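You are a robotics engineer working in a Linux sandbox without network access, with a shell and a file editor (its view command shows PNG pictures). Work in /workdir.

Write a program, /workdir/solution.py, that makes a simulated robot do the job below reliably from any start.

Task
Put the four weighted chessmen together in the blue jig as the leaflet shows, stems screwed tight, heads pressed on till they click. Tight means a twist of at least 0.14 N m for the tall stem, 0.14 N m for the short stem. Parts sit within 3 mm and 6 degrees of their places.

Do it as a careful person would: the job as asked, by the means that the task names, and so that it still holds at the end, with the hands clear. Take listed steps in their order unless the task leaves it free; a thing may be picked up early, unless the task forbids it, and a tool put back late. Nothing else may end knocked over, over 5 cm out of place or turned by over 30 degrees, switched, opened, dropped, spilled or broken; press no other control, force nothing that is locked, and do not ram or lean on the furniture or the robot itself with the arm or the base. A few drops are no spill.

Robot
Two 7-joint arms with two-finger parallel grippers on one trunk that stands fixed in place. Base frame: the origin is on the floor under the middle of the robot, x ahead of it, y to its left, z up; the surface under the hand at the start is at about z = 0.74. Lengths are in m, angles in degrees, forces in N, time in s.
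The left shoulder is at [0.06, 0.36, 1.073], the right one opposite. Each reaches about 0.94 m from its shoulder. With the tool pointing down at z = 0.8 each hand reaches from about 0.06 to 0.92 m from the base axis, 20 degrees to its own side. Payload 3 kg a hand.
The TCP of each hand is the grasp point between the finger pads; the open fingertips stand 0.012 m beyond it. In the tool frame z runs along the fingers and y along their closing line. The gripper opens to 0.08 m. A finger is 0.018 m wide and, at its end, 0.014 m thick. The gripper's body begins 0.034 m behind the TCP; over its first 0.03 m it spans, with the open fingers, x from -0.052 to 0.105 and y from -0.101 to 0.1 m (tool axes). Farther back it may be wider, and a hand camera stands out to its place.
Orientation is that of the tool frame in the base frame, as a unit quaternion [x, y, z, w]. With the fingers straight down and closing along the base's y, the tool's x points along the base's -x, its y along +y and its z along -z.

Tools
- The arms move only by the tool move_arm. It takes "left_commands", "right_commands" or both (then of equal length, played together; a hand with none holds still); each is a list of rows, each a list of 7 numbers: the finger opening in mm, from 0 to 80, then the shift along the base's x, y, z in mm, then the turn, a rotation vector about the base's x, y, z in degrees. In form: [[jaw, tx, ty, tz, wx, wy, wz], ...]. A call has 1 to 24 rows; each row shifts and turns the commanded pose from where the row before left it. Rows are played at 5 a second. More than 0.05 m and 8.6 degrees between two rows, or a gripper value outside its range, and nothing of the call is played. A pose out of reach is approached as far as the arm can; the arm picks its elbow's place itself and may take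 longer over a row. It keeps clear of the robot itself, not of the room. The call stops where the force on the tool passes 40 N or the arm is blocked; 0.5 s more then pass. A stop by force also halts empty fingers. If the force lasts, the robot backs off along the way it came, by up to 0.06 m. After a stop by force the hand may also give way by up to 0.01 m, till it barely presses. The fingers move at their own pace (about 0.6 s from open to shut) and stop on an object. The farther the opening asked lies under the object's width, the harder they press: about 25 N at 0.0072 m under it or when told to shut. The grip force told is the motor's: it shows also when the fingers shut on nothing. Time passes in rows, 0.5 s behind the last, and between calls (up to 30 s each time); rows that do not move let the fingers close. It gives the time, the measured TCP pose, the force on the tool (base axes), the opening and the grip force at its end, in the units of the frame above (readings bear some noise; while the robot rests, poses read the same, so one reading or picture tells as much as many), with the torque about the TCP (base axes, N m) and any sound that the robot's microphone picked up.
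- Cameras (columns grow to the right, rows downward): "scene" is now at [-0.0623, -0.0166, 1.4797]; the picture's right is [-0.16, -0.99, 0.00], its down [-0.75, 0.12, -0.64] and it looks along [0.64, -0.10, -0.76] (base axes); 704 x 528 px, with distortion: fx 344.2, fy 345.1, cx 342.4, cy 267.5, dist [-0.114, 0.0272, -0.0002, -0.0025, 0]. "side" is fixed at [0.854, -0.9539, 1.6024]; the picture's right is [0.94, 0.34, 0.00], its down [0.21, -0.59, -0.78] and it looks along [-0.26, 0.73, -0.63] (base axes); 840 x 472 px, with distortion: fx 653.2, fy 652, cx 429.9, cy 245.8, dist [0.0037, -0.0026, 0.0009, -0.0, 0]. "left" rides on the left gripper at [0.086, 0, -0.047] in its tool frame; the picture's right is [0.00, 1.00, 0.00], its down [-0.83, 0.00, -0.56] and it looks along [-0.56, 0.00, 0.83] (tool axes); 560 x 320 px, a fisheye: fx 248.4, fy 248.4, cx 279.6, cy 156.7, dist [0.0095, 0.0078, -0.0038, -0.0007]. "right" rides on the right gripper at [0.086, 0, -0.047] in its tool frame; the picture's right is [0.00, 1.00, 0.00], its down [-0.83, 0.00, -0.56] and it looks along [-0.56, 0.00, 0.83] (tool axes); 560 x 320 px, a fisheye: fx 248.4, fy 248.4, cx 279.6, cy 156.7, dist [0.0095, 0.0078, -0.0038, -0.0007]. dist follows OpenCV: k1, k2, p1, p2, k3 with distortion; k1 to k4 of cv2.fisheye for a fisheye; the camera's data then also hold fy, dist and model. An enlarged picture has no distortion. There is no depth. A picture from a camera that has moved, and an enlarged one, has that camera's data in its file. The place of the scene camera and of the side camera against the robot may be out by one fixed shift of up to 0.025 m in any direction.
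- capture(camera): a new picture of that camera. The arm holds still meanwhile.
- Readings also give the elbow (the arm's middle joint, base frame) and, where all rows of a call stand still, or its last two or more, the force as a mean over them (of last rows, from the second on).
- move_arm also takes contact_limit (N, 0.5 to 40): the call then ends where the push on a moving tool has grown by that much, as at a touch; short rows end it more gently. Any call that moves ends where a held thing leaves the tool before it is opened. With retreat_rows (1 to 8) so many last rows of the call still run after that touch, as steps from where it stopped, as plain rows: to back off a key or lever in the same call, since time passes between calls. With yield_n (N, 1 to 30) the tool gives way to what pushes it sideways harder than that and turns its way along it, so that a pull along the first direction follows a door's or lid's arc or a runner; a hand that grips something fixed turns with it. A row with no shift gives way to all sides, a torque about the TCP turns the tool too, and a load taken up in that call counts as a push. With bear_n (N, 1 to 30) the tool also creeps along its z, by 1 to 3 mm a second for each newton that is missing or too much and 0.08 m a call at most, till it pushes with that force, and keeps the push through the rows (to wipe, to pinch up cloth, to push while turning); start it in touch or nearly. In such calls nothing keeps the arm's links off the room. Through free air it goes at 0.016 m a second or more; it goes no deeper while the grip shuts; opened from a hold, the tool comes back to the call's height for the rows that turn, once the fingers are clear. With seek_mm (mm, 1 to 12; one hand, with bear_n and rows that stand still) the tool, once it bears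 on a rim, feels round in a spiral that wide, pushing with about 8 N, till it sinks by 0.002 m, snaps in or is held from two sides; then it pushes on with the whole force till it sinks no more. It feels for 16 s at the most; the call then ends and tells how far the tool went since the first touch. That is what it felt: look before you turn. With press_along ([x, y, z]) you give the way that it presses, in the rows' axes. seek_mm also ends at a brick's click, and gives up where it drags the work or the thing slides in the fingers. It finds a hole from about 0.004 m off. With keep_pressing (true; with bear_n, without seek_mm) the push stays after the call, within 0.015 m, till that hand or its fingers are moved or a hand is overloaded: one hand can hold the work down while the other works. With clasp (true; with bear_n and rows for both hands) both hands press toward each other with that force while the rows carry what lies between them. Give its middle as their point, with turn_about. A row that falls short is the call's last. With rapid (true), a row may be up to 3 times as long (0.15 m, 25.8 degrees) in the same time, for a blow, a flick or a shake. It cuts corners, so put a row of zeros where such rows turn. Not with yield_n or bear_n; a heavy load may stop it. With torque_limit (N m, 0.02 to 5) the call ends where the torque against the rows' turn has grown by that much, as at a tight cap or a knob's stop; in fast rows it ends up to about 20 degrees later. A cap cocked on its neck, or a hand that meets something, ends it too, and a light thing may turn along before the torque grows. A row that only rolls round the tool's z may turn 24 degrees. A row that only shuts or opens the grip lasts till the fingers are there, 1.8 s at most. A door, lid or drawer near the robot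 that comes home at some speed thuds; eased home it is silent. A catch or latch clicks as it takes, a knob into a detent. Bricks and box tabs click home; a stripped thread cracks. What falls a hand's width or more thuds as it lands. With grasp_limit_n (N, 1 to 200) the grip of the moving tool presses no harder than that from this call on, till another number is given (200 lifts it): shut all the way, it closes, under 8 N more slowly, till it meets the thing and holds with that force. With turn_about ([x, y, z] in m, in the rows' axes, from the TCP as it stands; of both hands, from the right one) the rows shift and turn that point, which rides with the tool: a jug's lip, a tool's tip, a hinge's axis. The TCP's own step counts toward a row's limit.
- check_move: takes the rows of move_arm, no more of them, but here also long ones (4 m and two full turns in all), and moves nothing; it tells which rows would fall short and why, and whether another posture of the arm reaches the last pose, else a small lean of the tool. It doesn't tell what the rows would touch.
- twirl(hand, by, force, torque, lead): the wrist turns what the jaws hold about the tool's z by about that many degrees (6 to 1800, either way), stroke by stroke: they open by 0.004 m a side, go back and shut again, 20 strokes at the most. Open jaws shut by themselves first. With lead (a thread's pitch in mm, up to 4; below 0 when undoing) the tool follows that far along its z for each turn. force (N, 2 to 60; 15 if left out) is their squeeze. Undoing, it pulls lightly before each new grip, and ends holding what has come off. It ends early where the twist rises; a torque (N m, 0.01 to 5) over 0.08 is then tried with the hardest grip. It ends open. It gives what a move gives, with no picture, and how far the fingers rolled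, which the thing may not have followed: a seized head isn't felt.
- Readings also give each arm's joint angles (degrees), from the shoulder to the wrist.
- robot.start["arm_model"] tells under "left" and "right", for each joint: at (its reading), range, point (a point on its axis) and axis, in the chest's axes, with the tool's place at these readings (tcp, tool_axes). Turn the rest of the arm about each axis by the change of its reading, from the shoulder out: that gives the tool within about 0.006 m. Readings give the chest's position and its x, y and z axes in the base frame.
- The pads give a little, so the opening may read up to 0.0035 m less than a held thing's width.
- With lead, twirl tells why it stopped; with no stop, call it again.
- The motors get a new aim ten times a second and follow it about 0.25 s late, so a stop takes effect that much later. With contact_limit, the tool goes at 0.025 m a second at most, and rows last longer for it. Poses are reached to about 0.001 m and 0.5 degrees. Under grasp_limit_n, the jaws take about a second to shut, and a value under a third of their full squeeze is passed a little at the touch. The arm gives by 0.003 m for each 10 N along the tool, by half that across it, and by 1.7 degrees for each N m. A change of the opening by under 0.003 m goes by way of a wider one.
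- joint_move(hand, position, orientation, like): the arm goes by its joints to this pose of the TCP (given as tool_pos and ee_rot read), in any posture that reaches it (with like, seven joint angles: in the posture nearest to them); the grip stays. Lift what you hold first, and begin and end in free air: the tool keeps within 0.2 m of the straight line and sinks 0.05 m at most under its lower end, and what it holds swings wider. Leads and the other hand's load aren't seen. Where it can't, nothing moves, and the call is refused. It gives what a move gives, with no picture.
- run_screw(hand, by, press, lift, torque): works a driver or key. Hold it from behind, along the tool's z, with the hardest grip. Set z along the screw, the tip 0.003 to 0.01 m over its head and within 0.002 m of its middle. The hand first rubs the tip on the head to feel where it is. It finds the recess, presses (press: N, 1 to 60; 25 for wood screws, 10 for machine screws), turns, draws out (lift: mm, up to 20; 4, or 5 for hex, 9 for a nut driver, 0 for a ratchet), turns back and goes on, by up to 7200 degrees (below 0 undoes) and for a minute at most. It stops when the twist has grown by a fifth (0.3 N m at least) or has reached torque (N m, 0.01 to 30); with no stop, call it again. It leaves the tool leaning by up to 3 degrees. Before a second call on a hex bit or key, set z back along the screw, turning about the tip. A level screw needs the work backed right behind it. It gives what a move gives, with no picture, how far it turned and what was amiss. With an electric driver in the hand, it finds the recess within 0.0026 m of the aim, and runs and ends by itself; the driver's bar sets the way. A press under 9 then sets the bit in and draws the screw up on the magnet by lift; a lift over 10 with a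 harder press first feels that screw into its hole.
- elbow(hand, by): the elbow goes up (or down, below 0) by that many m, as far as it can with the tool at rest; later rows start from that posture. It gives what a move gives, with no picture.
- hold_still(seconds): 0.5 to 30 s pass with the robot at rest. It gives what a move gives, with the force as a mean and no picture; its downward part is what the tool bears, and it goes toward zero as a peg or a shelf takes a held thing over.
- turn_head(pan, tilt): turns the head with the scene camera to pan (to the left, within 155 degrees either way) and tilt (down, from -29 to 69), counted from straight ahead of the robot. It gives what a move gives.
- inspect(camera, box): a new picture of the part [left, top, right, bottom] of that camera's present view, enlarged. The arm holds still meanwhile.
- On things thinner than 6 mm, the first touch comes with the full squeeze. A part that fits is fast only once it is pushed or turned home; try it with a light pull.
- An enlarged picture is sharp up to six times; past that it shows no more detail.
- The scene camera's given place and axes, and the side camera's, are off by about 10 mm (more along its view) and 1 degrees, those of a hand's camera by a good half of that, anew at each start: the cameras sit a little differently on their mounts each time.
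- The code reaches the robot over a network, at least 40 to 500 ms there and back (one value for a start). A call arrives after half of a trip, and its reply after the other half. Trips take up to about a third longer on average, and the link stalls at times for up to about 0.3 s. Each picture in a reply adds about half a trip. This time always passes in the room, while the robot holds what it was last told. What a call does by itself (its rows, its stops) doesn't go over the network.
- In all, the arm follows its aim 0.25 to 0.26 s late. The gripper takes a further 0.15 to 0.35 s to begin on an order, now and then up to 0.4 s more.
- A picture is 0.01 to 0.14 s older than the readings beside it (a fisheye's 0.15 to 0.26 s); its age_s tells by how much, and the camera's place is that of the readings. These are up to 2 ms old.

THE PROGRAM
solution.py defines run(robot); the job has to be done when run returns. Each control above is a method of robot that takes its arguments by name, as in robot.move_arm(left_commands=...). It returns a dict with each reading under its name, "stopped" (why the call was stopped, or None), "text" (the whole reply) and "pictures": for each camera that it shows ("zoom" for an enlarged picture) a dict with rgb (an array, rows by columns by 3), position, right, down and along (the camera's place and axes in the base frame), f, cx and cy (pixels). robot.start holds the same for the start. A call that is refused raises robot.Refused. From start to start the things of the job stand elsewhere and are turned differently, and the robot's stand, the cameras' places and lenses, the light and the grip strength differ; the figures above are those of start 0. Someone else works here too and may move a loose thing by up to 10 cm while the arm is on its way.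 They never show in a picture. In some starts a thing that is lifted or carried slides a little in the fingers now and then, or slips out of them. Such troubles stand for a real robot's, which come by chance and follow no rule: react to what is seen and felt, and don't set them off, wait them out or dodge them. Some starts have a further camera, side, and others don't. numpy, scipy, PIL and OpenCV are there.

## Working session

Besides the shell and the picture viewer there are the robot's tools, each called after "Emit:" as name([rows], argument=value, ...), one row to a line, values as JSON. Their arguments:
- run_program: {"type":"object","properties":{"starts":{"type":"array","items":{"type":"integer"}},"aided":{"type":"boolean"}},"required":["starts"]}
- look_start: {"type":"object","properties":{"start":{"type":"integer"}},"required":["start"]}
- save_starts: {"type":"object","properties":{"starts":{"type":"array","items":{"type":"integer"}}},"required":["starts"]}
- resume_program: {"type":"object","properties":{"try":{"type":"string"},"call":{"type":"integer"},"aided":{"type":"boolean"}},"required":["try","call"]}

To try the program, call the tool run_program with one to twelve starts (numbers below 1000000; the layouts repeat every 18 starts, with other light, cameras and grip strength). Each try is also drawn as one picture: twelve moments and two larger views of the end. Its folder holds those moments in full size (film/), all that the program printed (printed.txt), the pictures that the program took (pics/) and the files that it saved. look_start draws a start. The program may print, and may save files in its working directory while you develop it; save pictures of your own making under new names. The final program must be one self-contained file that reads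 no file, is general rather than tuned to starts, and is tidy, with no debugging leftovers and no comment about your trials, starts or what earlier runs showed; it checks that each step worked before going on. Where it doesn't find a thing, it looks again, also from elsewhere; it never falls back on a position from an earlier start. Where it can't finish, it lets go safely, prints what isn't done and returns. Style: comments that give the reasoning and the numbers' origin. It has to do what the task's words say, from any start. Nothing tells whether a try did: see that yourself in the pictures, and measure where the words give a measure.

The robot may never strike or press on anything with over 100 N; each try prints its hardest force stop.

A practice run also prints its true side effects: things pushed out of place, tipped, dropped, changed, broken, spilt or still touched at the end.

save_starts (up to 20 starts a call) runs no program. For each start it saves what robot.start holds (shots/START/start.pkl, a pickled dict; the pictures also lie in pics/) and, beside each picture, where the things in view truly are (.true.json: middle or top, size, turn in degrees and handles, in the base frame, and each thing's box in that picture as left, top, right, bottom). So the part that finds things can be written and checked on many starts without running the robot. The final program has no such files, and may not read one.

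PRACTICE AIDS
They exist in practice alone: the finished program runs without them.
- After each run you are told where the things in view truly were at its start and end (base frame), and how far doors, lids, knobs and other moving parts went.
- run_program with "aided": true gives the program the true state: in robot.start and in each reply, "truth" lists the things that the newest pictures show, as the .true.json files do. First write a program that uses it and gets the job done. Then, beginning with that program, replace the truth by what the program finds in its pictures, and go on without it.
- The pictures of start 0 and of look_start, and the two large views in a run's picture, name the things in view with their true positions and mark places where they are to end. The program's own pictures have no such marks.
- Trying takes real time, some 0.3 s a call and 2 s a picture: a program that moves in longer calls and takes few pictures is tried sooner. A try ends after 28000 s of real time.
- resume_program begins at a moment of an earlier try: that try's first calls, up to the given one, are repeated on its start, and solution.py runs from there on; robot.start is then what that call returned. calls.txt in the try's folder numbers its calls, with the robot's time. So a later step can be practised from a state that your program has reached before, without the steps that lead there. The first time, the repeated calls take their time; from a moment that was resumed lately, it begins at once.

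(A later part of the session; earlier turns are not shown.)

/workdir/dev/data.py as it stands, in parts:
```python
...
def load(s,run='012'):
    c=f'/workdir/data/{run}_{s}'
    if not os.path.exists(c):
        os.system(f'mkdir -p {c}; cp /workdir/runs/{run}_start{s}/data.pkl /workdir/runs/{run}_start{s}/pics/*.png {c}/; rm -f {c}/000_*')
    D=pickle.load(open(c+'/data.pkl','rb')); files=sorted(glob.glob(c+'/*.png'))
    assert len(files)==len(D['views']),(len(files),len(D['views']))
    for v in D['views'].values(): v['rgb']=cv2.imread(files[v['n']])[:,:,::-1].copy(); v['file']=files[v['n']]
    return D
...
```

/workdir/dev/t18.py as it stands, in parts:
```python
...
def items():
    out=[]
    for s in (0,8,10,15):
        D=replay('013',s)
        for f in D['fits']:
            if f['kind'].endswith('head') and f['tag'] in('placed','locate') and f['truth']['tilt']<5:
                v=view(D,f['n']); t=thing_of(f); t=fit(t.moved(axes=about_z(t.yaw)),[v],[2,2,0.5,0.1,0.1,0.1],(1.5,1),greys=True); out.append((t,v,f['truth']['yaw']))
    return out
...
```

```bash
cd /workdir; sed -i 's/| cut/| sed "s\\/ rack .* missing\\/ missing\\/; s\\/\\\\] \\\\[\\\\[.*\\/]\\/" | awk "!(\\$2==\\"stock\\" \&\& substr(\\$0,8)==p){print} \\$2==\\"stock\\"{p=substr(\\$0,8)}" | cut/' dev/lg.sh; cat dev/lg.sh; dev/lg.sh 016 3 190 9999 200
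```

```text
#!/bin/bash
# lg.sh run start from to
awk -v a=${3:-0} -v b=${4:-99999} '$1>=a && $1<=b' /workdir/data/$1/$2/log.txt | grep -v '^ *[0-9.]*   \. ' | sed 's/array(\(\[[^]]*\]\))/\1/g; s/  */ /g' | cut -c1-${5:-220}
 191.6 gripped black small foot width 40.0 opening 38.7
 199.4 DROP black small foot [-143.8 -6.8 26.6]
 203.3 TROUBLE rook 0 injected drop
 263.8 stock 15 weakest [] rack 0.72 missing [('rook head', 'black')] []
 311.4 examined [649.3 -84.5] pic 65 3 black rook head [649.3 -84.5 754.7] tilt 0 score 0.60 true-found [-0.3 -0.5 -0.7] tilt 0
 311.4 stock 15 weakest [] rack 0.72 missing [('rook head', 'black')] [[ 288., -574.], [ 286., -515.], [489., 642.], [529., 642.], [576., 641.], [ 631., -337.], [634., 640.], [646., -85.], [680., 640.
 336.7 examined [ 631.4 -336.9] pic 71 3 black short stem [ 601.8 -320.1 762.8] tilt 0 score 0.88 true-found [-0.8 -0.9 -1.3] tilt 0
 336.7 stock 15 weakest [] rack 0.72 missing [('rook head', 'black')] [[ 288., -574.], [ 286., -515.], [489., 642.], [529., 642.], [576., 641.], [ 631., -337.], [634., 640.], [646., -85.], [680., 640.
 348.7 examined [ 875.6 -507.8] pic 73 1 black rook head [ 917.3 -521.5 757.6] tilt 24 score 0.16 true-found [-268.3 436.5 -3.6] tilt 0
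 348.7 stock 15 weakest [] rack 0.72 missing [('rook head', 'black')] [[ 288., -574.], [ 286., -515.], [489., 642.], [529., 642.], [576., 641.], [ 631., -337.], [634., 640.], [646., -85.], [680., 640.
 375.0 examined [ 706.4 -134.7] pic 79 3 white small foot [ 706.3 -143.4 756.7] tilt 0 score 0.23 true-found [-110.3 -46.6 4.3] tilt 0
 375.0 stock 15 weakest [] rack 0.72 missing [('rook head', 'black')] [[ 288., -574.], [ 286., -515.], [489., 642.], [529., 642.], [576., 641.], [ 631., -337.], [634., 640.], [646., -85.], [680., 640.
 390.5 examined [ 848. -544.] pic 81 1 black rook head [ 885.9 -555.7 750.8] tilt 97 score 0.23 true-found [-236.9 470.7 3.2] tilt 0
 390.5 stock 15 weakest [] rack 0.72 missing [('rook head', 'black')] [[ 288., -574.], [ 286., -515.], [489., 642.], [529., 642.], [576., 641.], [ 631., -337.], [634., 640.], [646., -85.], [680., 640.
 404.2 examined [ 286.4 -514.5] pic 83 1 white bishop head [ 279.3 -488.2 756.7] tilt 0 score 0.28 true-found [233.7 552.2 -0.7] tilt 0
 404.2 stock 15 weakest [] rack 0.72 missing [('rook head', 'black')] [[ 288., -574.], [ 286., -515.], [489., 642.], [529., 642.], [576., 641.], [ 631., -337.], [634., 640.], [646., -85.], [680., 640.
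 432.6 examined [706. -78.] pic 89 3 black rook head [649.3 -84.5 754.7] tilt 0 score 0.60 true-found [-0.3 -0.5 -0.7] tilt 0
 432.6 stock 15 weakest [] rack 0.72 missing [('rook head', 'black')] [[ 288., -574.], [ 286., -515.], [489., 642.], [529., 642.], [576., 641.], [ 631., -337.], [634., 640.], [646., -85.], [680., 640.
 456.9 examined [ 288. -574.] pic 93 2 white bishop head [ 291.9 -515.8 756.7] tilt 0 score 0.15 true-found [221.1 579.8 -0.7] tilt 0
 456.9 stock 15 weakest [] rack 0.72 missing [('rook head', 'black')] [[ 288., -574.], [ 286., -515.], [489., 642.], [529., 642.], [576., 641.], [ 631., -337.], [634., 640.], [646., -85.], [680., 640.
 484.0 examined [705.8 -21.2] pic 99 3 white small foot [705.8 7.2 756.7] tilt 0 score 0.28 true-found [ 25.2 201.8 -8.7] tilt 0
 484.0 stock 15 weakest [] rack 0.72 missing [('rook head', 'black')] [[ 288., -574.], [ 286., -515.], [489., 642.], [529., 642.], [576., 641.], [ 631., -337.], [634., 640.], [646., -85.], [680., 640.
 516.3 examined [706.6 35.2] pic 105 3 white small foot [705.8 7.2 756.7] tilt 0 score 0.28 true-found [ 25.2 201.8 -8.7] tilt 0
 516.3 stock 15 weakest [] rack 0.72 missing [('rook head', 'black')] [[ 288., -574.], [ 286., -515.], [489., 642.], [529., 642.], [576., 641.], [ 631., -337.], [634., 640.], [646., -85.], [680., 640.
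 527.0 examined [874.1 433.1] pic 107 1
 527.0 stock 15 weakest [] rack 0.72 missing [('rook head', 'black')] [[ 288., -574.], [ 286., -515.], [489., 642.], [529., 642.], [576., 641.], [ 631., -337.], [634., 640.], [646., -85.], [680., 640.
 534.9 examined [854.1 467.3] pic 109 1
 534.9 stock 16 weakest ['black rook head [649. -84. 741.] 0 0.60'] rack 0.72 missing [] []
 534.9 move black small foot [ 597. -189.6 753.7] right [ 597. -189.6 772.9 88.5 0. ] None tilt 0.04 cost 40.0 to [ 594.4 -163.1 748.7] 0.0
 554.0 locate black small foot pic 112 score 0.69 moved [-0.7 1.1 -0. ] [-0. 0. -0.5] true-found [-0.3 -1.5 -0.7] yaw 0 tilt 0
 565.1 gripped black small foot width 40.0 opening 38.6
 568.9 in hand black small foot pic 114 score 0.79 moved [0. 0. 0.] [0. 0. 0.] true-found [ 0.1 -1.5 -0.3] yaw 0 tilt 0
 583.9 touched at 0.11 [0.2 0.5]
 588.7 at home black small foot pic 116 score 0.65 moved [-0.3 0.8 -0.9] [-0. 0.1 -0. ] true-found [-0.1 -1.7 0.2] yaw 0 tilt 0
 588.7 RESULT ok black small foot 1 447
 588.7 move white small foot [730.7 210.5 740.7] left [730.8 210.5 759.9 304.7 0. ] None tilt 0.07 cost 40.0 to [594.2 -87.1 748.7] 0.0
 601.8 locate white small foot pic 119 score 0.97 moved [ 0.3 -1.1 -0. ] [ 0.1 0. -0.3] true-found [-0.1 -0.3 -0.7] yaw 0 tilt 0
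 615.3 gripped white small foot width 40.0 opening 38.9
 623.3 DROP white small foot [-96.2 29.2 49.4]
 627.2 TROUBLE bishop 0 injected drop
 685.7 stock 13 weakest [] rack 0.77 missing [('rook head', 'black'), ('small foot', 'white')] []
 720.1 examined [649.1 -84.4] pic 144 3 black rook head [649.1 -84.4 754.7] tilt 0 score 0.58 true-found [-0.1 -0.6 -0.7] tilt 0
 720.1 stock 13 weakest [] rack 0.77 missing [('rook head', 'black'), ('small foot', 'white')] [[290., 502.], [289., 564.], [500., -63.], [ 560., -163.], [645., -84.], [ 707., -133.], [707., -76.], [7
 753.8 examined [ 560.1 -163.2] pic 150 3 white bishop head [ 555.6 -160.5 769.7] tilt 0 score 0.29 true-found [-42.6 224.5 -13.7] tilt 0
 753.8 stock 13 weakest [] rack 0.77 missing [('rook head', 'black'), ('small foot', 'white')] [[290., 502.], [289., 564.], [500., -63.], [ 560., -163.], [645., -84.], [ 707., -133.], [707., -76.], [7
 794.9 examined [500.4 -63.2] pic 156 3 black tall stem [455.3 -26.9 770.8] tilt 0 score 0.79 true-found [-0.3 -0.1 -1.3] tilt 0
 794.9 stock 14 weakest ['white small foot [506. -61. 766.] 130 0.65'] rack 0.77 missing [('rook head', 'black')] [[290., 502.], [289., 564.], [500., -63.], [ 560., -163.], [645., -84.], [ 707., -133.
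 829.7 examined [ 594.4 -163.1] pic 162 3 white bishop head [ 555.6 -160.5 769.7] tilt 0 score 0.29 true-found [-42.6 224.5 -13.7] tilt 0
 829.7 stock 14 weakest ['white small foot [506. -61. 766.] 130 0.65'] rack 0.77 missing [('rook head', 'black')] [[290., 502.], [289., 564.], [ 560., -163.], [645., -84.], [ 707., -133.], [707., -76.
 854.4 examined [ 707.3 -133.4] pic 168 3 white small foot [ 706.3 -144. 756.7] tilt 0 score 0.23 true-found [-112.3 -20. -0.7] tilt 0
 854.4 stock 14 weakest ['white small foot [506. -61. 766.] 130 0.65'] rack 0.77 missing [('rook head', 'black')] [[290., 502.], [289., 564.], [ 560., -163.], [645., -84.], [ 707., -133.], [707., -76.
 879.6 examined [707. -76.] pic 174 3 black rook head [649.1 -84.4 754.7] tilt 0 score 0.58 true-found [-0.1 -0.6 -0.7] tilt 0
 879.6 stock 14 weakest ['white small foot [506. -61. 766.] 130 0.65'] rack 0.77 missing [('rook head', 'black')] [[290., 502.], [289., 564.], [ 560., -163.], [645., -84.], [ 707., -133.], [707., -76.
 890.0 examined [ 872. -510.1] pic 176 1 black rook head [ 910.7 -550.5 757.5] tilt 110 score 0.16 true-found [-261.7 465.5 -3.5] tilt 0
 890.0 stock 14 weakest ['white small foot [506. -61. 766.] 130 0.65'] rack 0.77 missing [('rook head', 'black')] [[290., 502.], [289., 564.], [ 560., -163.], [645., -84.], [ 707., -133.], [707., -76.
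 896.3 examined [ 907.5 -489. ] pic 178 1 black rook head [ 946.7 -521.6 748.4] tilt 89 score 0.21 true-found [-297.7 436.6 5.6] tilt 0
 896.3 stock 14 weakest ['white small foot [506. -61. 766.] 130 0.65'] rack 0.77 missing [('rook head', 'black')] [[290., 502.], [289., 564.], [ 560., -163.], [645., -84.], [ 707., -133.], [707., -76.
 902.6 examined [ 850.7 -540.3] pic 180 1 black rook head [ 880. -557.9 755.4] tilt 67 score 0.19 true-found [-231. 472.9 -1.4] tilt 0
 902.6 stock 14 weakest ['white small foot [506. -61. 766.] 130 0.65'] rack 0.77 missing [('rook head', 'black')] [[290., 502.], [289., 564.], [ 560., -163.], [645., -84.], [ 707., -133.], [707., -76.
 925.7 examined [706.3 -18.8] pic 186 3 white small foot [705.8 -37.7 756.7] tilt 0 score 0.24 true-found [-111.8 -126.3 -0.7] tilt 0
 925.7 stock 14 weakest ['white small foot [506. -61. 766.] 130 0.65'] rack 0.77 missing [('rook head', 'black')] [[290., 502.], [289., 564.], [ 560., -163.], [645., -84.], [ 707., -133.], [707., -76.
 957.0 examined [706.3 37.4] pic 192 3 white small foot [705.8 46.1 756.7] tilt 0 score 0.22 true-found [-111.8 -210.1 -0.7] tilt 0
 957.0 stock 14 weakest ['white small foot [506. -61. 766.] 130 0.65'] rack 0.77 missing [('rook head', 'black')] [[290., 502.], [289., 564.], [ 560., -163.], [645., -84.], [ 707., -133.], [707., -76.
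 969.2 examined [871.1 433.4] pic 194 1
 969.2 stock 15 weakest ['white small foot [506. -61. 766.] 130 0.65', 'black rook head [649. -84. 741.] 0 0.58'] rack 0.77 missing [] []
 969.2 move white small foot [506.1 -61.5 765.5] left [503.8 -62.1 766.6 179.8 0. ] (3, 0, 3) tilt 129.94 cost 151.62 to [ 432. -240. 740.7] 0.0
 988.1 locate white small foot pic 197 score 0.99 moved [-1.4 -1.1 -0.2] [ 0.1 -0.9 0.2] true-found [ 0.9 -0.1 -1.4] yaw 23 tilt 130
1007.2 gripped white small foot width 48.97 opening 44.9
1013.8 in hand white small foot pic 199 score 0.76 moved [0. 0. 0.] [0. 0. 0.] true-found [ 1.1 0.5 -0.9] yaw 23 tilt 130
1080.8 stock 14 weakest [] rack 0.69 missing [('small foot', 'white')] []
1119.7 examined [ 435.5 -239.6] pic 224 3 white small foot [ 434.1 -238.8 760.4] tilt 130 score 0.62 true-found [-0.5 -0.4 -1.6] tilt 130
1119.7 stock 15 weakest ['white small foot [ 440. -237. 766.] 130 0.62'] rack 0.69 missing [] [[ 435., -240.], [ 562., -162.], [662., 640.], [ 707., -135.], [706., -78.], [706., -21.], [707., 35.], [ 
1119.7 stock 15 weakest ['white small foot [ 440. -237. 766.] 130 0.62'] rack 0.69 missing [] []
1119.7 move white small foot [ 440. -237.3 765.6] left [ 426.8 -240.8 765.1 -165. -40. ] None tilt 130.01 cost 280.0 to [ 432. -240. 760.7] 90.0
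1156.2 locate white small foot pic 227 score 0.89 moved [-0.7 -0.9 -1. ] [-0.4 0.1 -0.2] true-found [ 0.2 0.5 -0.6] yaw 24 tilt 130
1171.0 gripped white small foot width 46.19 opening 44.5
1177.0 in hand white small foot pic 229 score 0.85 moved [0. 0. 0.] [0. 0. 0.] true-found [-0.2 -0.3 -0.5] yaw -1 tilt 91
1184.7 move white small foot [ 432. -240.3 760.9] left [ 426.3 -231.1 769.3 301.6 0. ] None tilt 89.88 cost 0.0 to [ 432. -240. 760.7] 90.0
1210.1 locate white small foot pic 232 score 0.95 moved [ 0.5 -0.8 -0.8] [ 0.1 -0.9 -0.1] true-found [-0.6 0.7 -0.1] yaw -1 tilt 90
1224.4 gripped white small foot width 46.19 opening 44.6
1228.0 in hand white small foot pic 234 score 0.84 moved [0. 0. 0.] [0. 0. 0.] true-found [-0.4 1.1 0.5] yaw 0 tilt 90
1241.7 move white small foot [ 432. -239. 760.8] left [ 426.3 -229.9 769.2 301.8 0. ] None tilt 89.98 cost 0.0 to [ 432. -240. 760.7] 90.0
1264.8 locate white small foot pic 237 score 0.96 moved [ 0.3 0.1 -0.5] [-0. -0.5 0.5] true-found [-0.4 0.5 -0.2] yaw -1 tilt 90
1272.1 gripped white small foot width 46.19 opening 44.6
1275.6 in hand white small foot pic 239 score 0.84 moved [0. 0. 0.] [0. 0. 0.] true-found [-0.8 0.3 -0.4] yaw 0 tilt 90
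1286.4 move white small foot [ 432.7 -239.4 760.8] left [ 427. -230.2 769.1 301.9 0. ] None tilt 90.29 cost 0.0 to [ 432. -240. 760.7] 90.0
1304.1 locate white small foot pic 242 score 0.96 moved [ 0.6 0.3 -0.6] [0.1 0. 0.1] true-found [-1.3 0.6 -0.2] yaw 0 tilt 90
1321.2 gripped white small foot width 46.19 opening 44.6
1324.8 in hand white small foot pic 244 score 0.84 moved [0. 0. 0.] [0. 0. 0.] true-found [-0.2 1.2 -0.4] yaw 0 tilt 90
1338.1 move white small foot [ 431.2 -240.3 760.8] left [ 425.5 -231.1 769.2 301.8 0. ] None tilt 90.0 cost 0.0 to [ 432. -240. 760.7] 90.0
1355.5 locate white small foot pic 247 score 0.96 moved [ 0.2 0.6 -0.6] [-0.3 0.1 0.2] true-found [-0.5 0.2 -0.2] yaw 0 tilt 90
1370.8 gripped white small foot width 46.19 opening 44.5
1374.3 in hand white small foot pic 249 score 0.85 moved [0. 0. 0.] [0. 0. 0.] true-found [-0.6 0.4 -0.7] yaw 0 tilt 90
1384.3 move white small foot [ 432.2 -240.1 760.8] left [ 426.5 -230.9 769.2 301.8 0. ] None tilt 89.92 cost 0.0 to [ 432. -240. 760.7] 90.0
1404.3 locate white small foot pic 252 score 0.96 moved [ 0.2 0.7 -0.7] [-0.4 -0. 0.2] true-found [-0.4 1. -0.1] yaw -1 tilt 90
1415.1 gripped white small foot width 46.19 opening 44.8
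1418.6 in hand white small foot pic 254 score 0.84 moved [0. 0. 0.] [0. 0. 0.] true-found [-0.6 1.4 -0.9] yaw 0 tilt 90
1425.2 move white small foot [ 431.5 -239.9 760.8] left [ 425.8 -230.7 769.2 301.8 0. ] None tilt 90.28 cost 0.0 to [ 432. -240. 760.7] 90.0
1444.7 locate white small foot pic 257 score 0.96 moved [ 0.5 0.6 -0.7] [ 0. 0.1 -0.1] true-found [-1. 0.8 -0.1] yaw 0 tilt 90
1459.1 gripped white small foot width 46.19 opening 44.5
1462.6 in hand white small foot pic 259 score 0.85 moved [0. 0. 0.] [0. 0. 0.] true-found [-0.7 0.7 -0.5] yaw 0 tilt 90
1473.5 TROUBLE bishop 0 the white small foot could not be brought within reachsed: -e expression #1, char 21: unknown option to 's'
```

```bash
cd /workdir; dev/lg.sh 016 7 190 9999 200
```

```text
 197.0 DROP black small foot [-80.9 -36.3 23.4]
 201.0 TROUBLE rook 0 injected drop
 260.1 stock 15 weakest [] rack 0.85 missing [('small foot', 'black')] []
 308.3 examined [647.1 -80.5] pic 65 3 black small foot [647. -80.2 755.7] tilt 21 score 0.53 true-found [ 1.8 0.3 -1.1] tilt 21
 308.3 stock 15 weakest [] rack 0.85 missing [('small foot', 'black')] [[ 289., -587.], [ 290., -543.], [ 284., -500.], [ 556., -113.], [557., -38.], [556., 113.], [558., 34.], [647., -80.], [704., -8
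 344.7 examined [ 556.1 -112.6] pic 71 3 steel small weight [ 556.4 -105.8 759.1] tilt 0 score 0.20 true-found [-97.4 347.8 -14.1] tilt 0
 344.7 stock 15 weakest [] rack 0.85 missing [('small foot', 'black')] [[ 289., -587.], [ 290., -543.], [ 284., -500.], [ 556., -113.], [557., -38.], [556., 113.], [558., 34.], [647., -80.], [704., -8
 377.7 examined [556.5 -38.1] pic 77 3 steel small weight [556.6 -28.2 759.1] tilt 0 score 0.18 true-found [-97.6 270.2 -14.1] tilt 0
 377.7 stock 15 weakest [] rack 0.85 missing [('small foot', 'black')] [[ 289., -587.], [ 290., -543.], [ 284., -500.], [ 556., -113.], [557., -38.], [556., 113.], [558., 34.], [647., -80.], [704., -8
 420.3 examined [558. 34.] pic 83 3 white bishop head [528.2 50.5 757.1] tilt 0 score 0.69 true-found [ 0.8 0.5 -1.1] tilt 0
 420.3 stock 15 weakest [] rack 0.85 missing [('small foot', 'black')] [[ 289., -587.], [ 290., -543.], [ 284., -500.], [ 556., -113.], [557., -38.], [556., 113.], [558., 34.], [647., -80.], [704., -8
 459.0 examined [556. 113.] pic 89 3 steel small weight [557. 119.2 759.1] tilt 0 score 0.18 true-found [-98. 122.8 -14.1] tilt 0
 459.0 stock 15 weakest [] rack 0.85 missing [('small foot', 'black')] [[ 289., -587.], [ 290., -543.], [ 284., -500.], [ 556., -113.], [557., -38.], [556., 113.], [558., 34.], [647., -80.], [704., -8
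 500.7 examined [704.4 -84.3] pic 95 3 black small foot [647. -80.2 755.7] tilt 21 score 0.53 true-found [ 1.8 0.3 -1.1] tilt 21
 500.7 stock 15 weakest [] rack 0.85 missing [('small foot', 'black')] [[ 289., -587.], [ 290., -543.], [ 284., -500.], [ 556., -113.], [557., -38.], [556., 113.], [558., 34.], [647., -80.], [704., -8
 534.8 examined [704. -26.] pic 101 3 white small foot [704.7 -10.5 757.1] tilt 0 score 0.29 true-found [-52.7 -69.5 -3.1] tilt 21
 534.8 stock 15 weakest [] rack 0.85 missing [('small foot', 'black')] [[ 289., -587.], [ 290., -543.], [ 284., -500.], [ 556., -113.], [557., -38.], [556., 113.], [558., 34.], [647., -80.], [704., -8
 574.5 examined [704.4 31.8] pic 107 3 white small foot [704.7 -10.5 757.1] tilt 0 score 0.29 true-found [-52.7 -69.5 -3.1] tilt 21
 574.5 stock 15 weakest [] rack 0.85 missing [('small foot', 'black')] [[ 289., -587.], [ 290., -543.], [ 284., -500.], [ 556., -113.], [557., -38.], [556., 113.], [558., 34.], [647., -80.], [704., -8
 599.7 examined [ 865.2 -467.9] pic 109 1 black small foot [ 894.9 -481.7 763.3] tilt 73 score 0.22 true-found [-248.1 408.5 -2.9] tilt 21
 599.7 stock 15 weakest [] rack 0.85 missing [('small foot', 'black')] [[ 289., -587.], [ 290., -543.], [ 284., -500.], [ 556., -113.], [557., -38.], [556., 113.], [558., 34.], [647., -80.], [704., -8
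 635.6 examined [ 843.4 -505.1] pic 115 3 black small foot [ 894.9 -481.7 763.3] tilt 73 score 0.22 true-found [-248.1 408.5 -2.9] tilt 21
 635.6 stock 15 weakest [] rack 0.85 missing [('small foot', 'black')] [[ 289., -587.], [ 290., -543.], [ 284., -500.], [ 556., -113.], [557., -38.], [556., 113.], [558., 34.], [647., -80.], [704., -8
 672.9 examined [705.6 87.7] pic 121 3 black queen head [713.9 139. 760.1] tilt 0 score 0.76 true-found [ 1.1 1. -1.6] tilt 0
 672.9 stock 15 weakest [] rack 0.85 missing [('small foot', 'black')] [[ 289., -587.], [ 290., -543.], [ 284., -500.], [ 556., -113.], [557., -38.], [556., 113.], [558., 34.], [647., -80.], [704., -8
 694.9 examined [ 283.7 -499.8] pic 123 1
 694.9 stock 16 weakest ['black small foot [644. -80. 748.] 21 0.53'] rack 0.85 missing [] []
 694.9 move black small foot [644.2 -80.2 748.2] right [648. -80.2 761.3 -0.6 0. ] (10.8, 0, 3) tilt 20.71 cost 50.0 to [ 672. -240. 741.1] 0.0
 714.0 locate black small foot pic 126 score 0.66 moved [ 1.3 0.6 -0.8] [-0.3 1. -0.2] true-found [ 0.5 -0.3 -0.3] yaw -4 tilt 21
 723.7 gripped black small foot width 46.19 opening 44.8
 729.1 TROUBLE rook 0 the right hand was stopped: stopped in row 9 (right hand): the held thing left the tool; the commanded pose is now the measured one
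 794.8 stock 15 weakest [] rack 0.84 missing [('small foot', 'black')] []
 835.9 examined [ 646.3 -225.6] pic 151 3 black small foot [ 646.4 -225.7 750.1] tilt 2 score 0.62 true-found [ 1.3 0.9 -2.1] tilt 0
 835.9 stock 16 weakest [] rack 0.84 missing [] [[286., 489.], [292., 537.], [290., 585.], [ 556., -114.], [556., -36.], [556., 114.], [ 646., -225.], [705., -85.], [704., -28.], [705., 29.], [704., 8
 835.9 stock 16 weakest [] rack 0.84 missing [] []
 835.9 move black small foot [ 646.1 -225.5 742.1] right [ 646.5 -225.8 761.3 26.1 0. ] None tilt 2.45 cost 0.0 to [ 592.9 -114. 749.1] 0.0
 855.0 locate black small foot pic 154 score 0.62 moved [ 0.7 0.7 -0. ] [0. 0. 0.1] true-found [ 1.2 -0.3 -1.1] yaw 0 tilt 0
 872.5 gripped black small foot width 40.0 opening 39.0
 877.6 in hand black small foot pic 156 score 0.73 moved [-2.4 0.4 1.6] [-0. 0.3 0. ] true-found [-1.1 -1.4 -0.1] yaw -1 tilt 0
 884.6 touched at 4.01 [0.2 0.2]
 887.9 sought to -1.1 [2.3 0.6]
 892.9 at home black small foot pic 158 score 0.59 moved [ 0.1 1.2 -0.8] [0.1 0. 0.3] true-found [ 1. -0.2 -0.3] yaw 0 tilt 0
 892.9 RESULT ok black small foot 2 748
 892.9 move white small foot [430.8 25.9 741.1] right [430.8 25.9 760.3 128.4 0. ] None tilt 0.07 cost 0.0 to [593. -38. 749.1] 0.0
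 900.2 locate white small foot pic 161 score 0.87 moved [-0.6 0. -0.1] [-0.1 -0. 0.9] true-found [ 1.8 0.1 -1. ] yaw 0 tilt 0
 914.2 gripped white small foot width 40.0 opening 39.4
 919.1 DROP white small foot [-63.6 0.9 49.6]
 923.2 TROUBLE bishop 0 injected drop
 983.9 stock 15 weakest [] rack 0.83 missing [] []
 983.9 stock 15 weakest [] rack 0.83 missing [] []
 983.9 move white small foot [583.6 -61. 754.1] right [583.6 -61. 773.3 88.3 0. ] None tilt 0.03 cost 0.0 to [593. -38. 749.1] 0.0
1009.1 locate white small foot pic 183 score 0.78 moved [-0.8 1.1 -0. ] [-0.1 -0. -0. ] true-found [ 1.3 -1.1 -1.1] yaw 1 tilt 0
1022.0 gripped white small foot width 40.0 opening 38.9
1026.3 in hand white small foot pic 185 score 0.78 moved [0. 0. 0.] [0. 0. 0.] true-found [-0.4 -0.5 -1.1] yaw 0 tilt 0
1044.1 touched at 5.03 [-0.3 0.4]
1049.9 sought to 0.23 [1.4 1.1]
1054.9 at home white small foot pic 187 score 0.63 moved [ 0.1 0.9 -0.2] [ 0. -0. 0.2] true-found [ 0.9 0.1 -0.9] yaw 0 tilt 0
1054.9 RESULT ok white small foot 1 162
1054.9 move black large foot [693.1 209.6 741.2] left [693.2 209.6 760.4 283.9 0. ] None tilt 0.18 cost 40.0 to [593.1 38. 749.1] 0.0
1067.7 locate black large foot pic 190 score 0.83 moved [ 0.1 -0.9 -0.1] [0.1 0. 0.2] true-found [-0.2 1.3 -1. ] yaw 0 tilt 0
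1082.6 gripped black large foot width 46.0 opening 45.1
1087.3 DROP black large foot [98.8 45.5 48.4]
1091.5 TROUBLE queen 0 injected drop
1151.9 stock 13 weakest [] rack 0.87 missing [('large foot', 'black')] []
1194.8 examined [534.4 116.1] pic 215 3 black large foot [527.2 118.2 756.2] tilt 17 score 0.53 true-found [ 0.4 -0.3 -1.8] tilt 17
1194.8 stock 13 weakest [] rack 0.87 missing [('large foot', 'black')] [[ 290., -577.], [ 286., -520.], [534., 116.], [ 555., -112.], [559., -36.], [558., 39.], [594., 166.], [705., -85.], [704., -26.
1227.5 examined [558. 39.] pic 221 3 white bishop head [527.9 50.5 757.1] tilt 0 score 0.74 true-found [ 1.1 0.5 -1.1] tilt 0
1227.5 stock 13 weakest [] rack 0.87 missing [('large foot', 'black')] [[ 290., -577.], [ 286., -520.], [534., 116.], [ 555., -112.], [559., -36.], [558., 39.], [594., 166.], [705., -85.], [704., -26.
1262.3 examined [594. 166.] pic 227 3 steel small weight [596.1 162.4 746.1] tilt 0 score 0.20 true-found [-137.1 79.6 -1.1] tilt 0
1262.3 stock 13 weakest [] rack 0.87 missing [('large foot', 'black')] [[ 290., -577.], [ 286., -520.], [534., 116.], [ 555., -112.], [559., -36.], [558., 39.], [594., 166.], [705., -85.], [704., -26.
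1299.0 examined [559.1 -35.5] pic 233 3 steel large weight [559.5 -32.2 759.1] tilt 0 score 0.34 true-found [ 23.5 321.2 -14.1] tilt 0
1299.0 stock 13 weakest [] rack 0.87 missing [('large foot', 'black')] [[ 290., -577.], [ 286., -520.], [534., 116.], [ 555., -112.], [559., -36.], [558., 39.], [594., 166.], [705., -85.], [704., -26.
1339.2 examined [ 555.4 -112. ] pic 239 3 steel large weight [ 559.3 -112.3 759.1] tilt 0 score 0.33 true-found [ 23.7 401.3 -14.1] tilt 0
1339.2 stock 13 weakest [] rack 0.87 missing [('large foot', 'black')] [[ 290., -577.], [ 286., -520.], [534., 116.], [ 555., -112.], [559., -36.], [558., 39.], [594., 166.], [705., -85.], [704., -26.
1377.0 examined [593. -38.] pic 245 3 steel large weight [559.5 -32.2 759.1] tilt 0 score 0.34 true-found [ 23.5 321.2 -14.1] tilt 0
1377.0 stock 13 weakest [] rack 0.87 missing [('large foot', 'black')] [[ 290., -577.], [ 286., -520.], [534., 116.], [ 555., -112.], [559., -36.], [558., 39.], [594., 166.], [705., -85.], [704., -26.
1418.2 examined [705.6 87.8] pic 251 3 black queen head [714. 139. 760.1] tilt 0 score 0.78 true-found [ 1. 1. -1.6] tilt 0
1418.2 stock 13 weakest [] rack 0.87 missing [('large foot', 'black')] [[ 290., -577.], [ 286., -520.], [534., 116.], [ 555., -112.], [559., -36.], [558., 39.], [594., 166.], [705., -85.], [704., -26.
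1450.8 examined [704.3 32. ] pic 257 3 steel small weight [715.1 -26.6 754.1] tilt 0 score 0.20 true-found [-256.1 268.6 -9.1] tilt 0
1450.8 stock 13 weakest [] rack 0.87 missing [('large foot', 'black')] [[ 290., -577.], [ 286., -520.], [534., 116.], [ 555., -112.], [559., -36.], [558., 39.], [594., 166.], [705., -85.], [704., -26.
1494.0 examined [704.2 -25.8] pic 263 3 steel small weight [715.1 -26.6 754.1] tilt 0 score 0.20 true-found [-256.1 268.6 -9.1] tilt 0
1494.0 stock 13 weakest [] rack 0.87 missing [('large foot', 'black')] [[ 290., -577.], [ 286., -520.], [534., 116.], [ 555., -112.], [559., -36.], [558., 39.], [594., 166.], [705., -85.], [704., -26.
1520.6 examined [868.5 490.1] pic 265 1
1520.6 stock 13 weakest [] rack 0.87 missing [('large foot', 'black')] [[ 290., -577.], [ 286., -520.], [534., 116.], [ 555., -112.], [559., -36.], [558., 39.], [594., 166.], [705., -85.], [704., -26.
```

```bash
cd /workdir; cat > dev/lg.sh <<'E'
#!/bin/bash
# lg.sh run start from to width
awk -v a=${3:-0} -v b=${4:-99999} '$1>=a && $1<=b' /workdir/data/$1/$2/log.txt | grep -v '^ *[0-9.]*   \. ' | sed 's/array(\(\[[^]]*\]\))/\1/g; s/  */ /g; s/^ //; s/ rack [^ ]* missing/ missing/; s/\] \[\[.*/]/; s/\] \[\]$/]/' | awk '$2=="stock"{k=$0; sub(/^[^ ]* /,"",k); if(k==p)next; p=k} $2=="examined" && ($0 !~ /score 0\.[4-9]/){next} {print}' | cut -c1-${5:-200}
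E
dev/lg.sh 016 9 460 | grep -v 'in hand\|at home'; echo; dev/lg.sh 016 6 640 | grep -v 'in hand\|at home'
```

```text
465.3 DROP black large foot [ 12.8 -41.5 40.4]
469.5 TROUBLE queen 0 injected drop
519.9 stock 12 weakest [] missing [('rook head', 'black'), ('large foot', 'black')]
564.5 examined [660.8 2.6] pic 123 3 black large foot [665.1 -38.4 764.4] tilt 119 score 0.58 true-found [ 0.2 -0.2 -2. ] tilt 120
602.6 examined [665.1 -38.4] pic 129 3 black large foot [665.1 -38.4 764.4] tilt 119 score 0.58 true-found [ 0.2 -0.2 -2. ] tilt 120
636.2 examined [676.6 -67.6] pic 135 3 black large foot [665.1 -38.4 764.4] tilt 119 score 0.58 true-found [ 0.2 -0.2 -2. ] tilt 120
685.1 examined [677.7 24.2] pic 141 3 black rook head [660.8 3.2 755.4] tilt 2 score 0.51 true-found [ 1.2 -0.2 -1.4] tilt 0
726.5 examined [560.6 -86.9] pic 147 3 white bishop head [514.3 -71.8 757.1] tilt 0 score 0.81 true-found [ 0.7 -0.2 -1.1] tilt 0
845.3 examined [709. -21.] pic 165 3 black large foot [664.8 -37.4 764.2] tilt 119 score 0.60 true-found [ 0.4 -1. -1.9] tilt 120
881.8 examined [709. -78.] pic 171 3 black large foot [664.8 -37.4 764.2] tilt 119 score 0.60 true-found [ 0.4 -1. -1.9] tilt 120
925.5 examined [708.9 35.8] pic 177 3 black rook head [660.8 3.2 755.4] tilt 2 score 0.51 true-found [ 1.2 -0.2 -1.4] tilt 0
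1009.2 examined [ 709. -135.8] pic 189 3 white short stem [ 764. -121.3 763.1] tilt 0 score 0.72 true-found [ 1.1 -0.7 -1.6] tilt 0
1009.2 stock 14 weakest ['black large foot [658. -39. 768.] 119 0.60', 'black rook head [660. 3. 741.] 2 0.51'] missing []
1009.2 move black large foot [657.9 -38.6 768. ] right [660.5 -38.2 769.6 40.1 0. ] (3, 0, 3) tilt 118.52 cost 400.0 to [432. 24. 741.] 0.0
1067.8 locate black large foot pic 192 score 0.73 moved [ 0.9 0.8 -1.2] [ 0.3 0.8 -0.1] true-found [-0.5 -1.8 -0.7] yaw 1 tilt 120
1076.5 gripped black large foot width 54.08 opening 13.8
1078.2 TROUBLE queen 0 the fingers did not find the black large foot
1131.0 stock 13 weakest ['black rook head [663. 17. 741.] 0 0.60'] missing [('large foot', 'black')]
1169.1 examined [679.8 -25.7] pic 217 3 black rook head [662.5 17.1 755.1] tilt 0 score 0.60 true-found [ 0.5 -0.1 -1.1] tilt 0
1213.4 examined [696.2 25.6] pic 223 3 black rook head [662.5 17.1 755.1] tilt 0 score 0.60 true-found [ 0.5 -0.1 -1.1] tilt 0
1249.1 examined [560.9 -87.8] pic 229 3 white bishop head [514.5 -71.8 757.1] tilt 0 score 0.80 true-found [ 0.5 -0.2 -1.1] tilt 0
1311.8 examined [ 634.7 -332.7] pic 241 3 black short stem [ 657.3 -348.8 763.1] tilt 0 score 0.87 true-found [ 0.8 -0.3 -1.6] tilt 0
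1341.1 examined [693.1 -79.9] pic 247 3 black large foot [674.8 -27.5 764.9] tilt 88 score 0.46 true-found [ 0.6 -0.5 -2.2] tilt 90
1375.3 examined [719.5 -21.7] pic 253 3 black large foot [674.6 -27.1 764.4] tilt 90 score 0.52 true-found [ 0.7 -1. -1.4] tilt 90

642.8 gripped black short stem width 15.07 opening 14.7
646.8 DROP black short stem [-107.9 18.2 51.6]
650.6 TROUBLE rook 2 injected drop
709.6 stock 6 weakest [] missing [('short stem', 'black'), ('queen head', 'black')]
749.4 examined [581.9 171.3] pic 120 3 black queen head [581.9 171.3 759.8] tilt 0 score 0.60 true-found [-0.9 0.7 -1.3] tilt 0
787.4 examined [596.7 -50.9] pic 126 3 black short stem [597.3 -48.1 762.9] tilt 113 score 0.43 true-found [-1.1 1. -0.5] tilt 113
892.2 examined [681. 100.] pic 144 3 white bishop head [708.2 102.5 756.8] tilt 0 score 0.70 true-found [-1.2 0.5 -0.8] tilt 0
933.1 examined [644.3 -64.5] pic 150 3 black short stem [597.3 -48.1 762.9] tilt 113 score 0.43 true-found [-1.1 1. -0.5] tilt 113
1159.5 examined [755.8 78.2] pic 182 3 white bishop head [708.2 102.5 756.8] tilt 0 score 0.70 true-found [-1.2 0.5 -0.8] tilt 0
1159.5 stock 8 weakest ['black queen head [582. 171. 741.] 0 0.60', 'black short stem [616. -56. 771.] 113 0.43'] missing []
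1159.5 move black short stem [615.8 -56.2 771.5] left [569.4 -36.1 757.9 171.7 0. ] (np.float64(55.0), 0, 8) tilt 113.05 cost 65.47 to [ 432. -120. 740.8] 0.0
1183.0 locate black short stem pic 185 score 0.83 moved [-0.9 0.3 -0.7] [ 0.6 -0.7 0.9] true-found [-0.2 0.8 0.2] yaw -44 tilt 113
1200.0 gripped black short stem width 23.72 opening 20.6
1273.0 stock 7 weakest ['black queen head [582. 171. 741.] 0 0.61'] missing [('short stem', 'black')]
1309.2 examined [ 429.9 -118.4] pic 212 3 black short stem [ 432.1 -118.5 755.3] tilt 97 score 0.52 true-found [-0.2 1.5 -1.3] tilt 97
1403.9 examined [608.5 163.8] pic 230 3 black queen head [582.1 171.5 759.8] tilt 0 score 0.61 true-found [-1.1 0.5 -1.3] tilt 0
1585.4 stock 8 weakest ['black queen head [582. 171. 741.] 0 0.61', 'black short stem [ 453. -126. 758.] 97 0.52'] missing []
1585.4 move black short stem [ 452.5 -126.2 757.8] left [ 418.6 -113.4 755.1 339.3 0. ] None tilt 96.64 cost 0.0 to [ 432. -120. 757.8] 96.0
1585.4 TROUBLE rook 2 the left hand has no way to [ 419. -113. 830. 339. 0.]
```

```bash
cd /workdir; dev/lg.sh 016 11 595 | grep -v 'in hand\|at home' | head -40; echo; dev/lg.sh 016 14 905 | grep -v 'in hand\|at home' | head -14
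```

```text
598.5 DROP black short stem [-145.2 53.1 37.6]
602.3 TROUBLE rook 2 injected drop
669.6 stock 7 weakest [] missing [('short stem', 'black')]
765.3 examined [ 591.3 -219.8] pic 135 3 black short stem [ 590.7 -216.8 755.5] tilt 96 score 0.54 true-found [ 1. 0.5 -1.6] tilt 97
1025.6 stock 8 weakest ['black short stem [ 577. -200. 758.] 96 0.54'] missing []
1025.6 move black short stem [ 577.1 -199.7 757.8] right [ 599.7 -228.1 755.5 128.5 0. ] None tilt 96.11 cost 0.0 to [ 624. -240. 757.9] 96.0
1047.2 locate black short stem pic 184 score 0.72 moved [-1.2 0.7 -0.3] [-0.6 0.5 -0.3] true-found [ 2.2 -0.3 -1.3] yaw -9 tilt 97
1059.0 gripped black short stem width 15.43 opening 15.2
1072.5 move black short stem [ 624.5 -239.9 757.8] right [ 589.1 -247.7 755.6 12.4 0. ] None tilt 95.8 cost 0.0 to [ 624. -240. 757.9] 96.0
1084.2 locate black short stem pic 189 score 0.8 moved [-0.2 -3.4 -0.6] [ 0.3 -0.6 -1.8] true-found [-0.7 -0.2 -1.1] yaw -6 tilt 97
1098.0 gripped black short stem width 15.44 opening 15.0
1107.9 move black short stem [ 623.1 -240.4 757.8] right [ 587.6 -248.1 755.5 12.3 0. ] None tilt 95.88 cost 0.0 to [ 624. -240. 757.9] 96.0
1120.4 locate black short stem pic 194 score 0.76 moved [-0.7 0. -0.3] [-0.5 0.4 0.3] true-found [ 0.3 -0.2 -1.3] yaw -6 tilt 96
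1136.3 gripped black short stem width 15.45 opening 14.7
1153.1 move black short stem [ 625.5 -239.9 757.8] right [ 590. -247.3 755.5 11.8 0. ] None tilt 95.97 cost 0.0 to [ 624. -240. 757.9] 96.0
1165.8 locate black short stem pic 199 score 0.78 moved [-1.8 -0.4 -0.4] [-0.3 0.7 -0.1] true-found [-0. 0.5 -1.2] yaw -6 tilt 96
1175.0 gripped black short stem width 15.45 opening 14.4
1192.0 move black short stem [ 624.1 -240.9 757.8] right [ 588.6 -248.5 755.3 12.2 0. ] None tilt 96.29 cost 0.0 to [ 624. -240. 757.9] 96.0
1202.8 locate black short stem pic 204 score 0.73 moved [-0.2 0.1 -0.2] [-0.2 0.9 -0. ] true-found [-0.2 0.2 -1.3] yaw -7 tilt 96
1221.3 gripped black short stem width 15.45 opening 14.9
1238.2 move black short stem [ 623.2 -239.4 757.8] right [ 587.7 -246.9 755.4 11.8 0. ] None tilt 96.09 cost 0.0 to [ 624. -240. 757.9] 96.0
1249.6 locate black short stem pic 209 score 0.76 moved [ 0.5 -0.7 -0.4] [-0.7 0.8 0. ] true-found [-0. 0.3 -1.2] yaw -6 tilt 96
1260.8 gripped black short stem width 15.45 opening 14.3
1274.3 move black short stem [ 624.3 -240.2 757.8] right [ 588.8 -247.7 755.4 12. 0. ] None tilt 96.21 cost 0.0 to [ 624. -240. 757.9] 96.0
1286.8 locate black short stem pic 214 score 0.74 moved [ 0.4 0.3 -0.2] [ 0.2 1.2 -0.1] true-found [ 0. 0.1 -1.3] yaw -6 tilt 96
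1302.2 gripped black short stem width 15.45 opening 14.8
1313.6 move black short stem [ 624.5 -239.4 757.8] right [ 589. -247. 755.5 12.1 0. ] None tilt 95.92 cost 0.0 to [ 624. -240. 757.9] 96.0
1326.7 locate black short stem pic 219 score 0.77 moved [-0.6 -0.1 -0.4] [-0.3 0.6 -0.1] true-found [-0.3 -0.1 -1.2] yaw -7 tilt 96
1337.0 gripped black short stem width 15.45 opening 14.4
1347.1 TROUBLE rook 2 the black short stem could not be brought within reach
1405.3 stock 7 weakest [] missing [('short stem', 'black')]
1436.8 examined [ 598.9 -243.3] pic 246 3 black short stem [ 602.4 -243.9 755.7] tilt 95 score 0.57 true-found [ 0.9 0.7 -1.9] tilt 96
1720.2 stock 8 weakest ['black short stem [ 624. -239. 758.] 95 0.57'] missing []
1720.2 move black short stem [ 623.8 -239.3 757.8] right [ 588.3 -247. 755.8 12.3 0. ] None tilt 95.47 cost 0.0 to [ 624. -240. 757.9] 96.0
1740.3 locate black short stem pic 305 score 0.79 moved [ 1. 0.6 -0.5] [-0.2 0.3 -0.2] true-found [-0.1 0.1 -1.4] yaw -146 tilt 96
1749.2 gripped black short stem width 15.51 opening 14.6

906.8 gripped black short stem width 15.6 opening 14.4
910.8 DROP black short stem [-136.9 13.2 50.1]
914.3 TROUBLE rook 2 injected drop
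969.9 stock 7 weakest [] missing [('short stem', 'black')]
1026.5 examined [ 574.8 -229.4] pic 195 3 black tall stem [ 550.4 -279. 770.7] tilt 0 score 0.73 true-found [ 0.6 -0. -1.2] tilt 0
1292.4 TROUBLE rook 2 no black short stem is to be seen
1483.2 examined [ 577.1 -228.4] pic 294 3 black tall stem [ 550.5 -279. 770.7] tilt 0 score 0.77 true-found [ 0.5 0. -1.2] tilt 0
```

```bash
cd /workdir; for f in data/013/*/log.txt data/014/*/log.txt data/016/*/log.txt; do echo "$f: $(awk '/ gripped /{n++; g=$3" "$4" "$5} /TROUBLE/ && !/injected/{s=$0; sub(/.*TROUBLE/,"",s); gsub(/stopped in row [0-9]* \([a-z]* hand\): /,"",s); sub(/; the commanded.*/,"",s); gsub(/the |hand was stopped/,"",s); if(c++<4) printf "\n      t%d lift %d %s", $1, n, substr(s,1,90)} END{printf " [%d lifts]", n}' $f)"; done
```

```text
data/013/0/log.txt: 
      t215 lift 2  bishop 0 there is no room to put white small foot down
      t514 lift 7  bishop 1 right : held thing left tool [19 lifts]
data/013/10/log.txt: 
      t202 lift 2  rook 0 there is no room to put black small foot down
      t422 lift 6  king 0 white large foot does not go into its place [20 lifts]
data/013/15/log.txt: 
      t1392 lift 16  queen 3 no hand can bring black queen head to its place [20 lifts]
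data/013/8/log.txt: 
      t1497 lift 14  bishop 3 no white bishop head is to be seen
      t1713 lift 14  bishop 3 no white bishop head is to be seen
      t1944 lift 14  bishop 3 no white bishop head is to be seen
      t2166 lift 14  bishop 3 no white bishop head is to be seen [14 lifts]
data/014/1/log.txt: 
      t510 lift 7  ('rook', 1) left : held thing left tool
      t844 lift 12  ('queen', 1) fingers did not find steel large weight [24 lifts]
data/014/12/log.txt: 
      t206 lift 1  ('rook', 0) fingers did not find black small foot
      t755 lift 10  ('king', 1) steel large weight has slipped out of fingers
      t1893 lift 21  ('queen', 3) right hand fell short of its pose [24 lifts]
data/014/16/log.txt: 
      t526 lift 7  ('queen', 1) fingers did not find steel large weight
      t1154 lift 11  ('bishop', 2) white short stem does not come tight
      t1622 lift 13  ('queen', 2) black tall stem does not come tight
      t1831 lift 13  ('queen', 2) no black tall stem is to be seen [13 lifts]
data/014/17/log.txt: 
      t227 lift 2  ('bishop', 0) left : held thing left tool
      t326 lift 2  ('bishop', 0) white small foot is not where it was seen
      t475 lift 3  ('bishop', 0) white small foot is not where it was seen
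      t692 lift 3  ('bishop', 0) no white small foot is to be seen [3 lifts]
data/014/2/log.txt: 
      t1360 lift 13  ('queen', 2) black tall stem does not come tight
      t1607 lift 13  ('queen', 2) no black tall stem is to be seen
      t1856 lift 13  ('queen', 2) no black tall stem is to be seen
      t2099 lift 13  ('queen', 2) no black tall stem is to be seen [13 lifts]
data/014/4/log.txt: 
      t1271 lift 12  ('queen', 2) black tall stem does not come tight
      t1482 lift 12  ('queen', 2) no black tall stem is to be seen
      t1672 lift 12  ('queen', 2) no black tall stem is to be seen
      t1862 lift 12  ('queen', 2) no black tall stem is to be seen [12 lifts]
data/014/5/log.txt: 
      t334 lift 4  ('king', 0) left : held thing left tool
      t581 lift 4  ('king', 0) no white large foot is to be seen
      t819 lift 4  ('king', 0) white large foot is no longer where it was
      t1058 lift 4  ('king', 0) no white large foot is to be seen [4 lifts]
data/014/8/log.txt: 
      t1215 lift 10  ('bishop', 2) white short stem does not come tight
      t1497 lift 10  ('bishop', 2) no white short stem is to be seen
      t1796 lift 10  ('bishop', 2) no white short stem is to be seen
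      t2090 lift 10  ('bishop', 2) no white short stem is to be seen [10 lifts]
data/016/11/log.txt: 
      t1347 lift 17  rook 2 black short stem could not be brought within reach [18 lifts]
data/016/13/log.txt:  [1 lifts]
data/016/14/log.txt: 
      t582 lift 5  rook 1 fingers did not find steel small weight
      t1292 lift 10  rook 2 no black short stem is to be seen [10 lifts]
data/016/18/log.txt: 
      t226 lift 2  ('bishop', 0) fingers did not find white small foot [13 lifts]
data/016/26/log.txt: 
      t1640 lift 12  ('king', 2) white tall stem does not come tight [12 lifts]
data/016/3/log.txt: 
      t1473 lift 11  bishop 0 white small foot could not be brought within reach [11 lifts]
data/016/33/log.txt: 
      t291 lift 3  ('bishop', 0) white small foot has slipped out of fingers [13 lifts]
data/016/6/log.txt: 
      t1585 lift 10  rook 2 left hand has no way to [ 419. -113.  830.  339.    0.] [10 lifts]
data/016/7/log.txt: 
      t729 lift 2  rook 0 right : held thing left tool [6 lifts]
data/016/9/log.txt: 
      t1078 lift 6  queen 0 fingers did not find black large foot [6 lifts]
```

```bash
cd /workdir; cat data/016/14/pics/012_zoom.json | cut -c1-900; echo; f=$(ls data/016/14/pics/*_left.json | sed -n 3p); cat $f | cut -c1-900; echo; python3 - <<'E'
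import pickle
D=pickle.load(open('/workdir/data/014/5/data.pkl','rb'))
for i in (0,1,10): print({k:v for k,v in D['pics'][i].items() if k!='truth'})
E
pkill -f 'free -m'; pkill -f 'sleep 120'
```

```text
{"position": [-0.0507, 0.0, 1.4943], "right": [0.0006, -1.0, 0.0], "down": [-0.6701, -0.0004, -0.7422], "along": [0.7422, 0.0005, -0.6701], "f": 1436.2, "cx": 59.5, "cy": -96.8, "age_s": 0.131}

{"position": [0.5686, 0.259, 1.0845], "right": [-0.0066, 1.0, -0.0028], "down": [0.7197, 0.0067, 0.6942], "along": [0.6942, 0.0025, -0.7198], "f": 248.4, "cx": 279.6, "cy": 156.7, "fy": 248.4, "dist": [0.0095, 0.0078, -0.0038, -0.0007], "model": "fisheye", "age_s": 0.207}

{'position': array([-5.0500e-02,  1.0000e-04,  1.4946e+00]), 'right': array([ 0.0012, -1.    ,  0.    ]), 'down': array([-0.6688, -0.0008, -0.7434]), 'along': array([ 0.7434,  0.0009, -0.6688]), 'f': 348.3, 'cx': 342.4, 'cy': 267.5, 'fy': 349.3, 'dist': array([-0.114 ,  0.0272, -0.0002, -0.0025,  0.    ]), 'model': 'radial', 'age_s': 0.034, 'camera': 'scene', 't': 6.9}
{'position': array([-5.0500e-02,  1.0000e-04,  1.4946e+00]), 'right': array([ 0.0012, -1.    ,  0.    ]), 'down': array([-0.6688, -0.0008, -0.7434]), 'along': array([ 0.7434,  0.0009, -0.6688]), 'f': 1351.0, 'cx': -399.1, 'cy': -86.7, 'age_s': 0.022, 'camera': 'scene', 't': 6.9}
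{'position': array([0.5673, 0.2593, 1.0817]), 'right': array([0.003 , 1.    , 0.0033]), 'down': array([ 0.7161, -0.0046,  0.6979]), 'along': array([ 6.979e-01,  3.000e-04, -7.161e-01]), 'f': 248.4, 'cx': 279.6, 'cy': 156.7, 'fy': 248.4, 'dist': array([ 0.0095,  0.0078, -0.0038, -0.0007]), 'model': 'fisheye', 'age_s': 0.197, 'camera': 'left', 't': 19.0}
```

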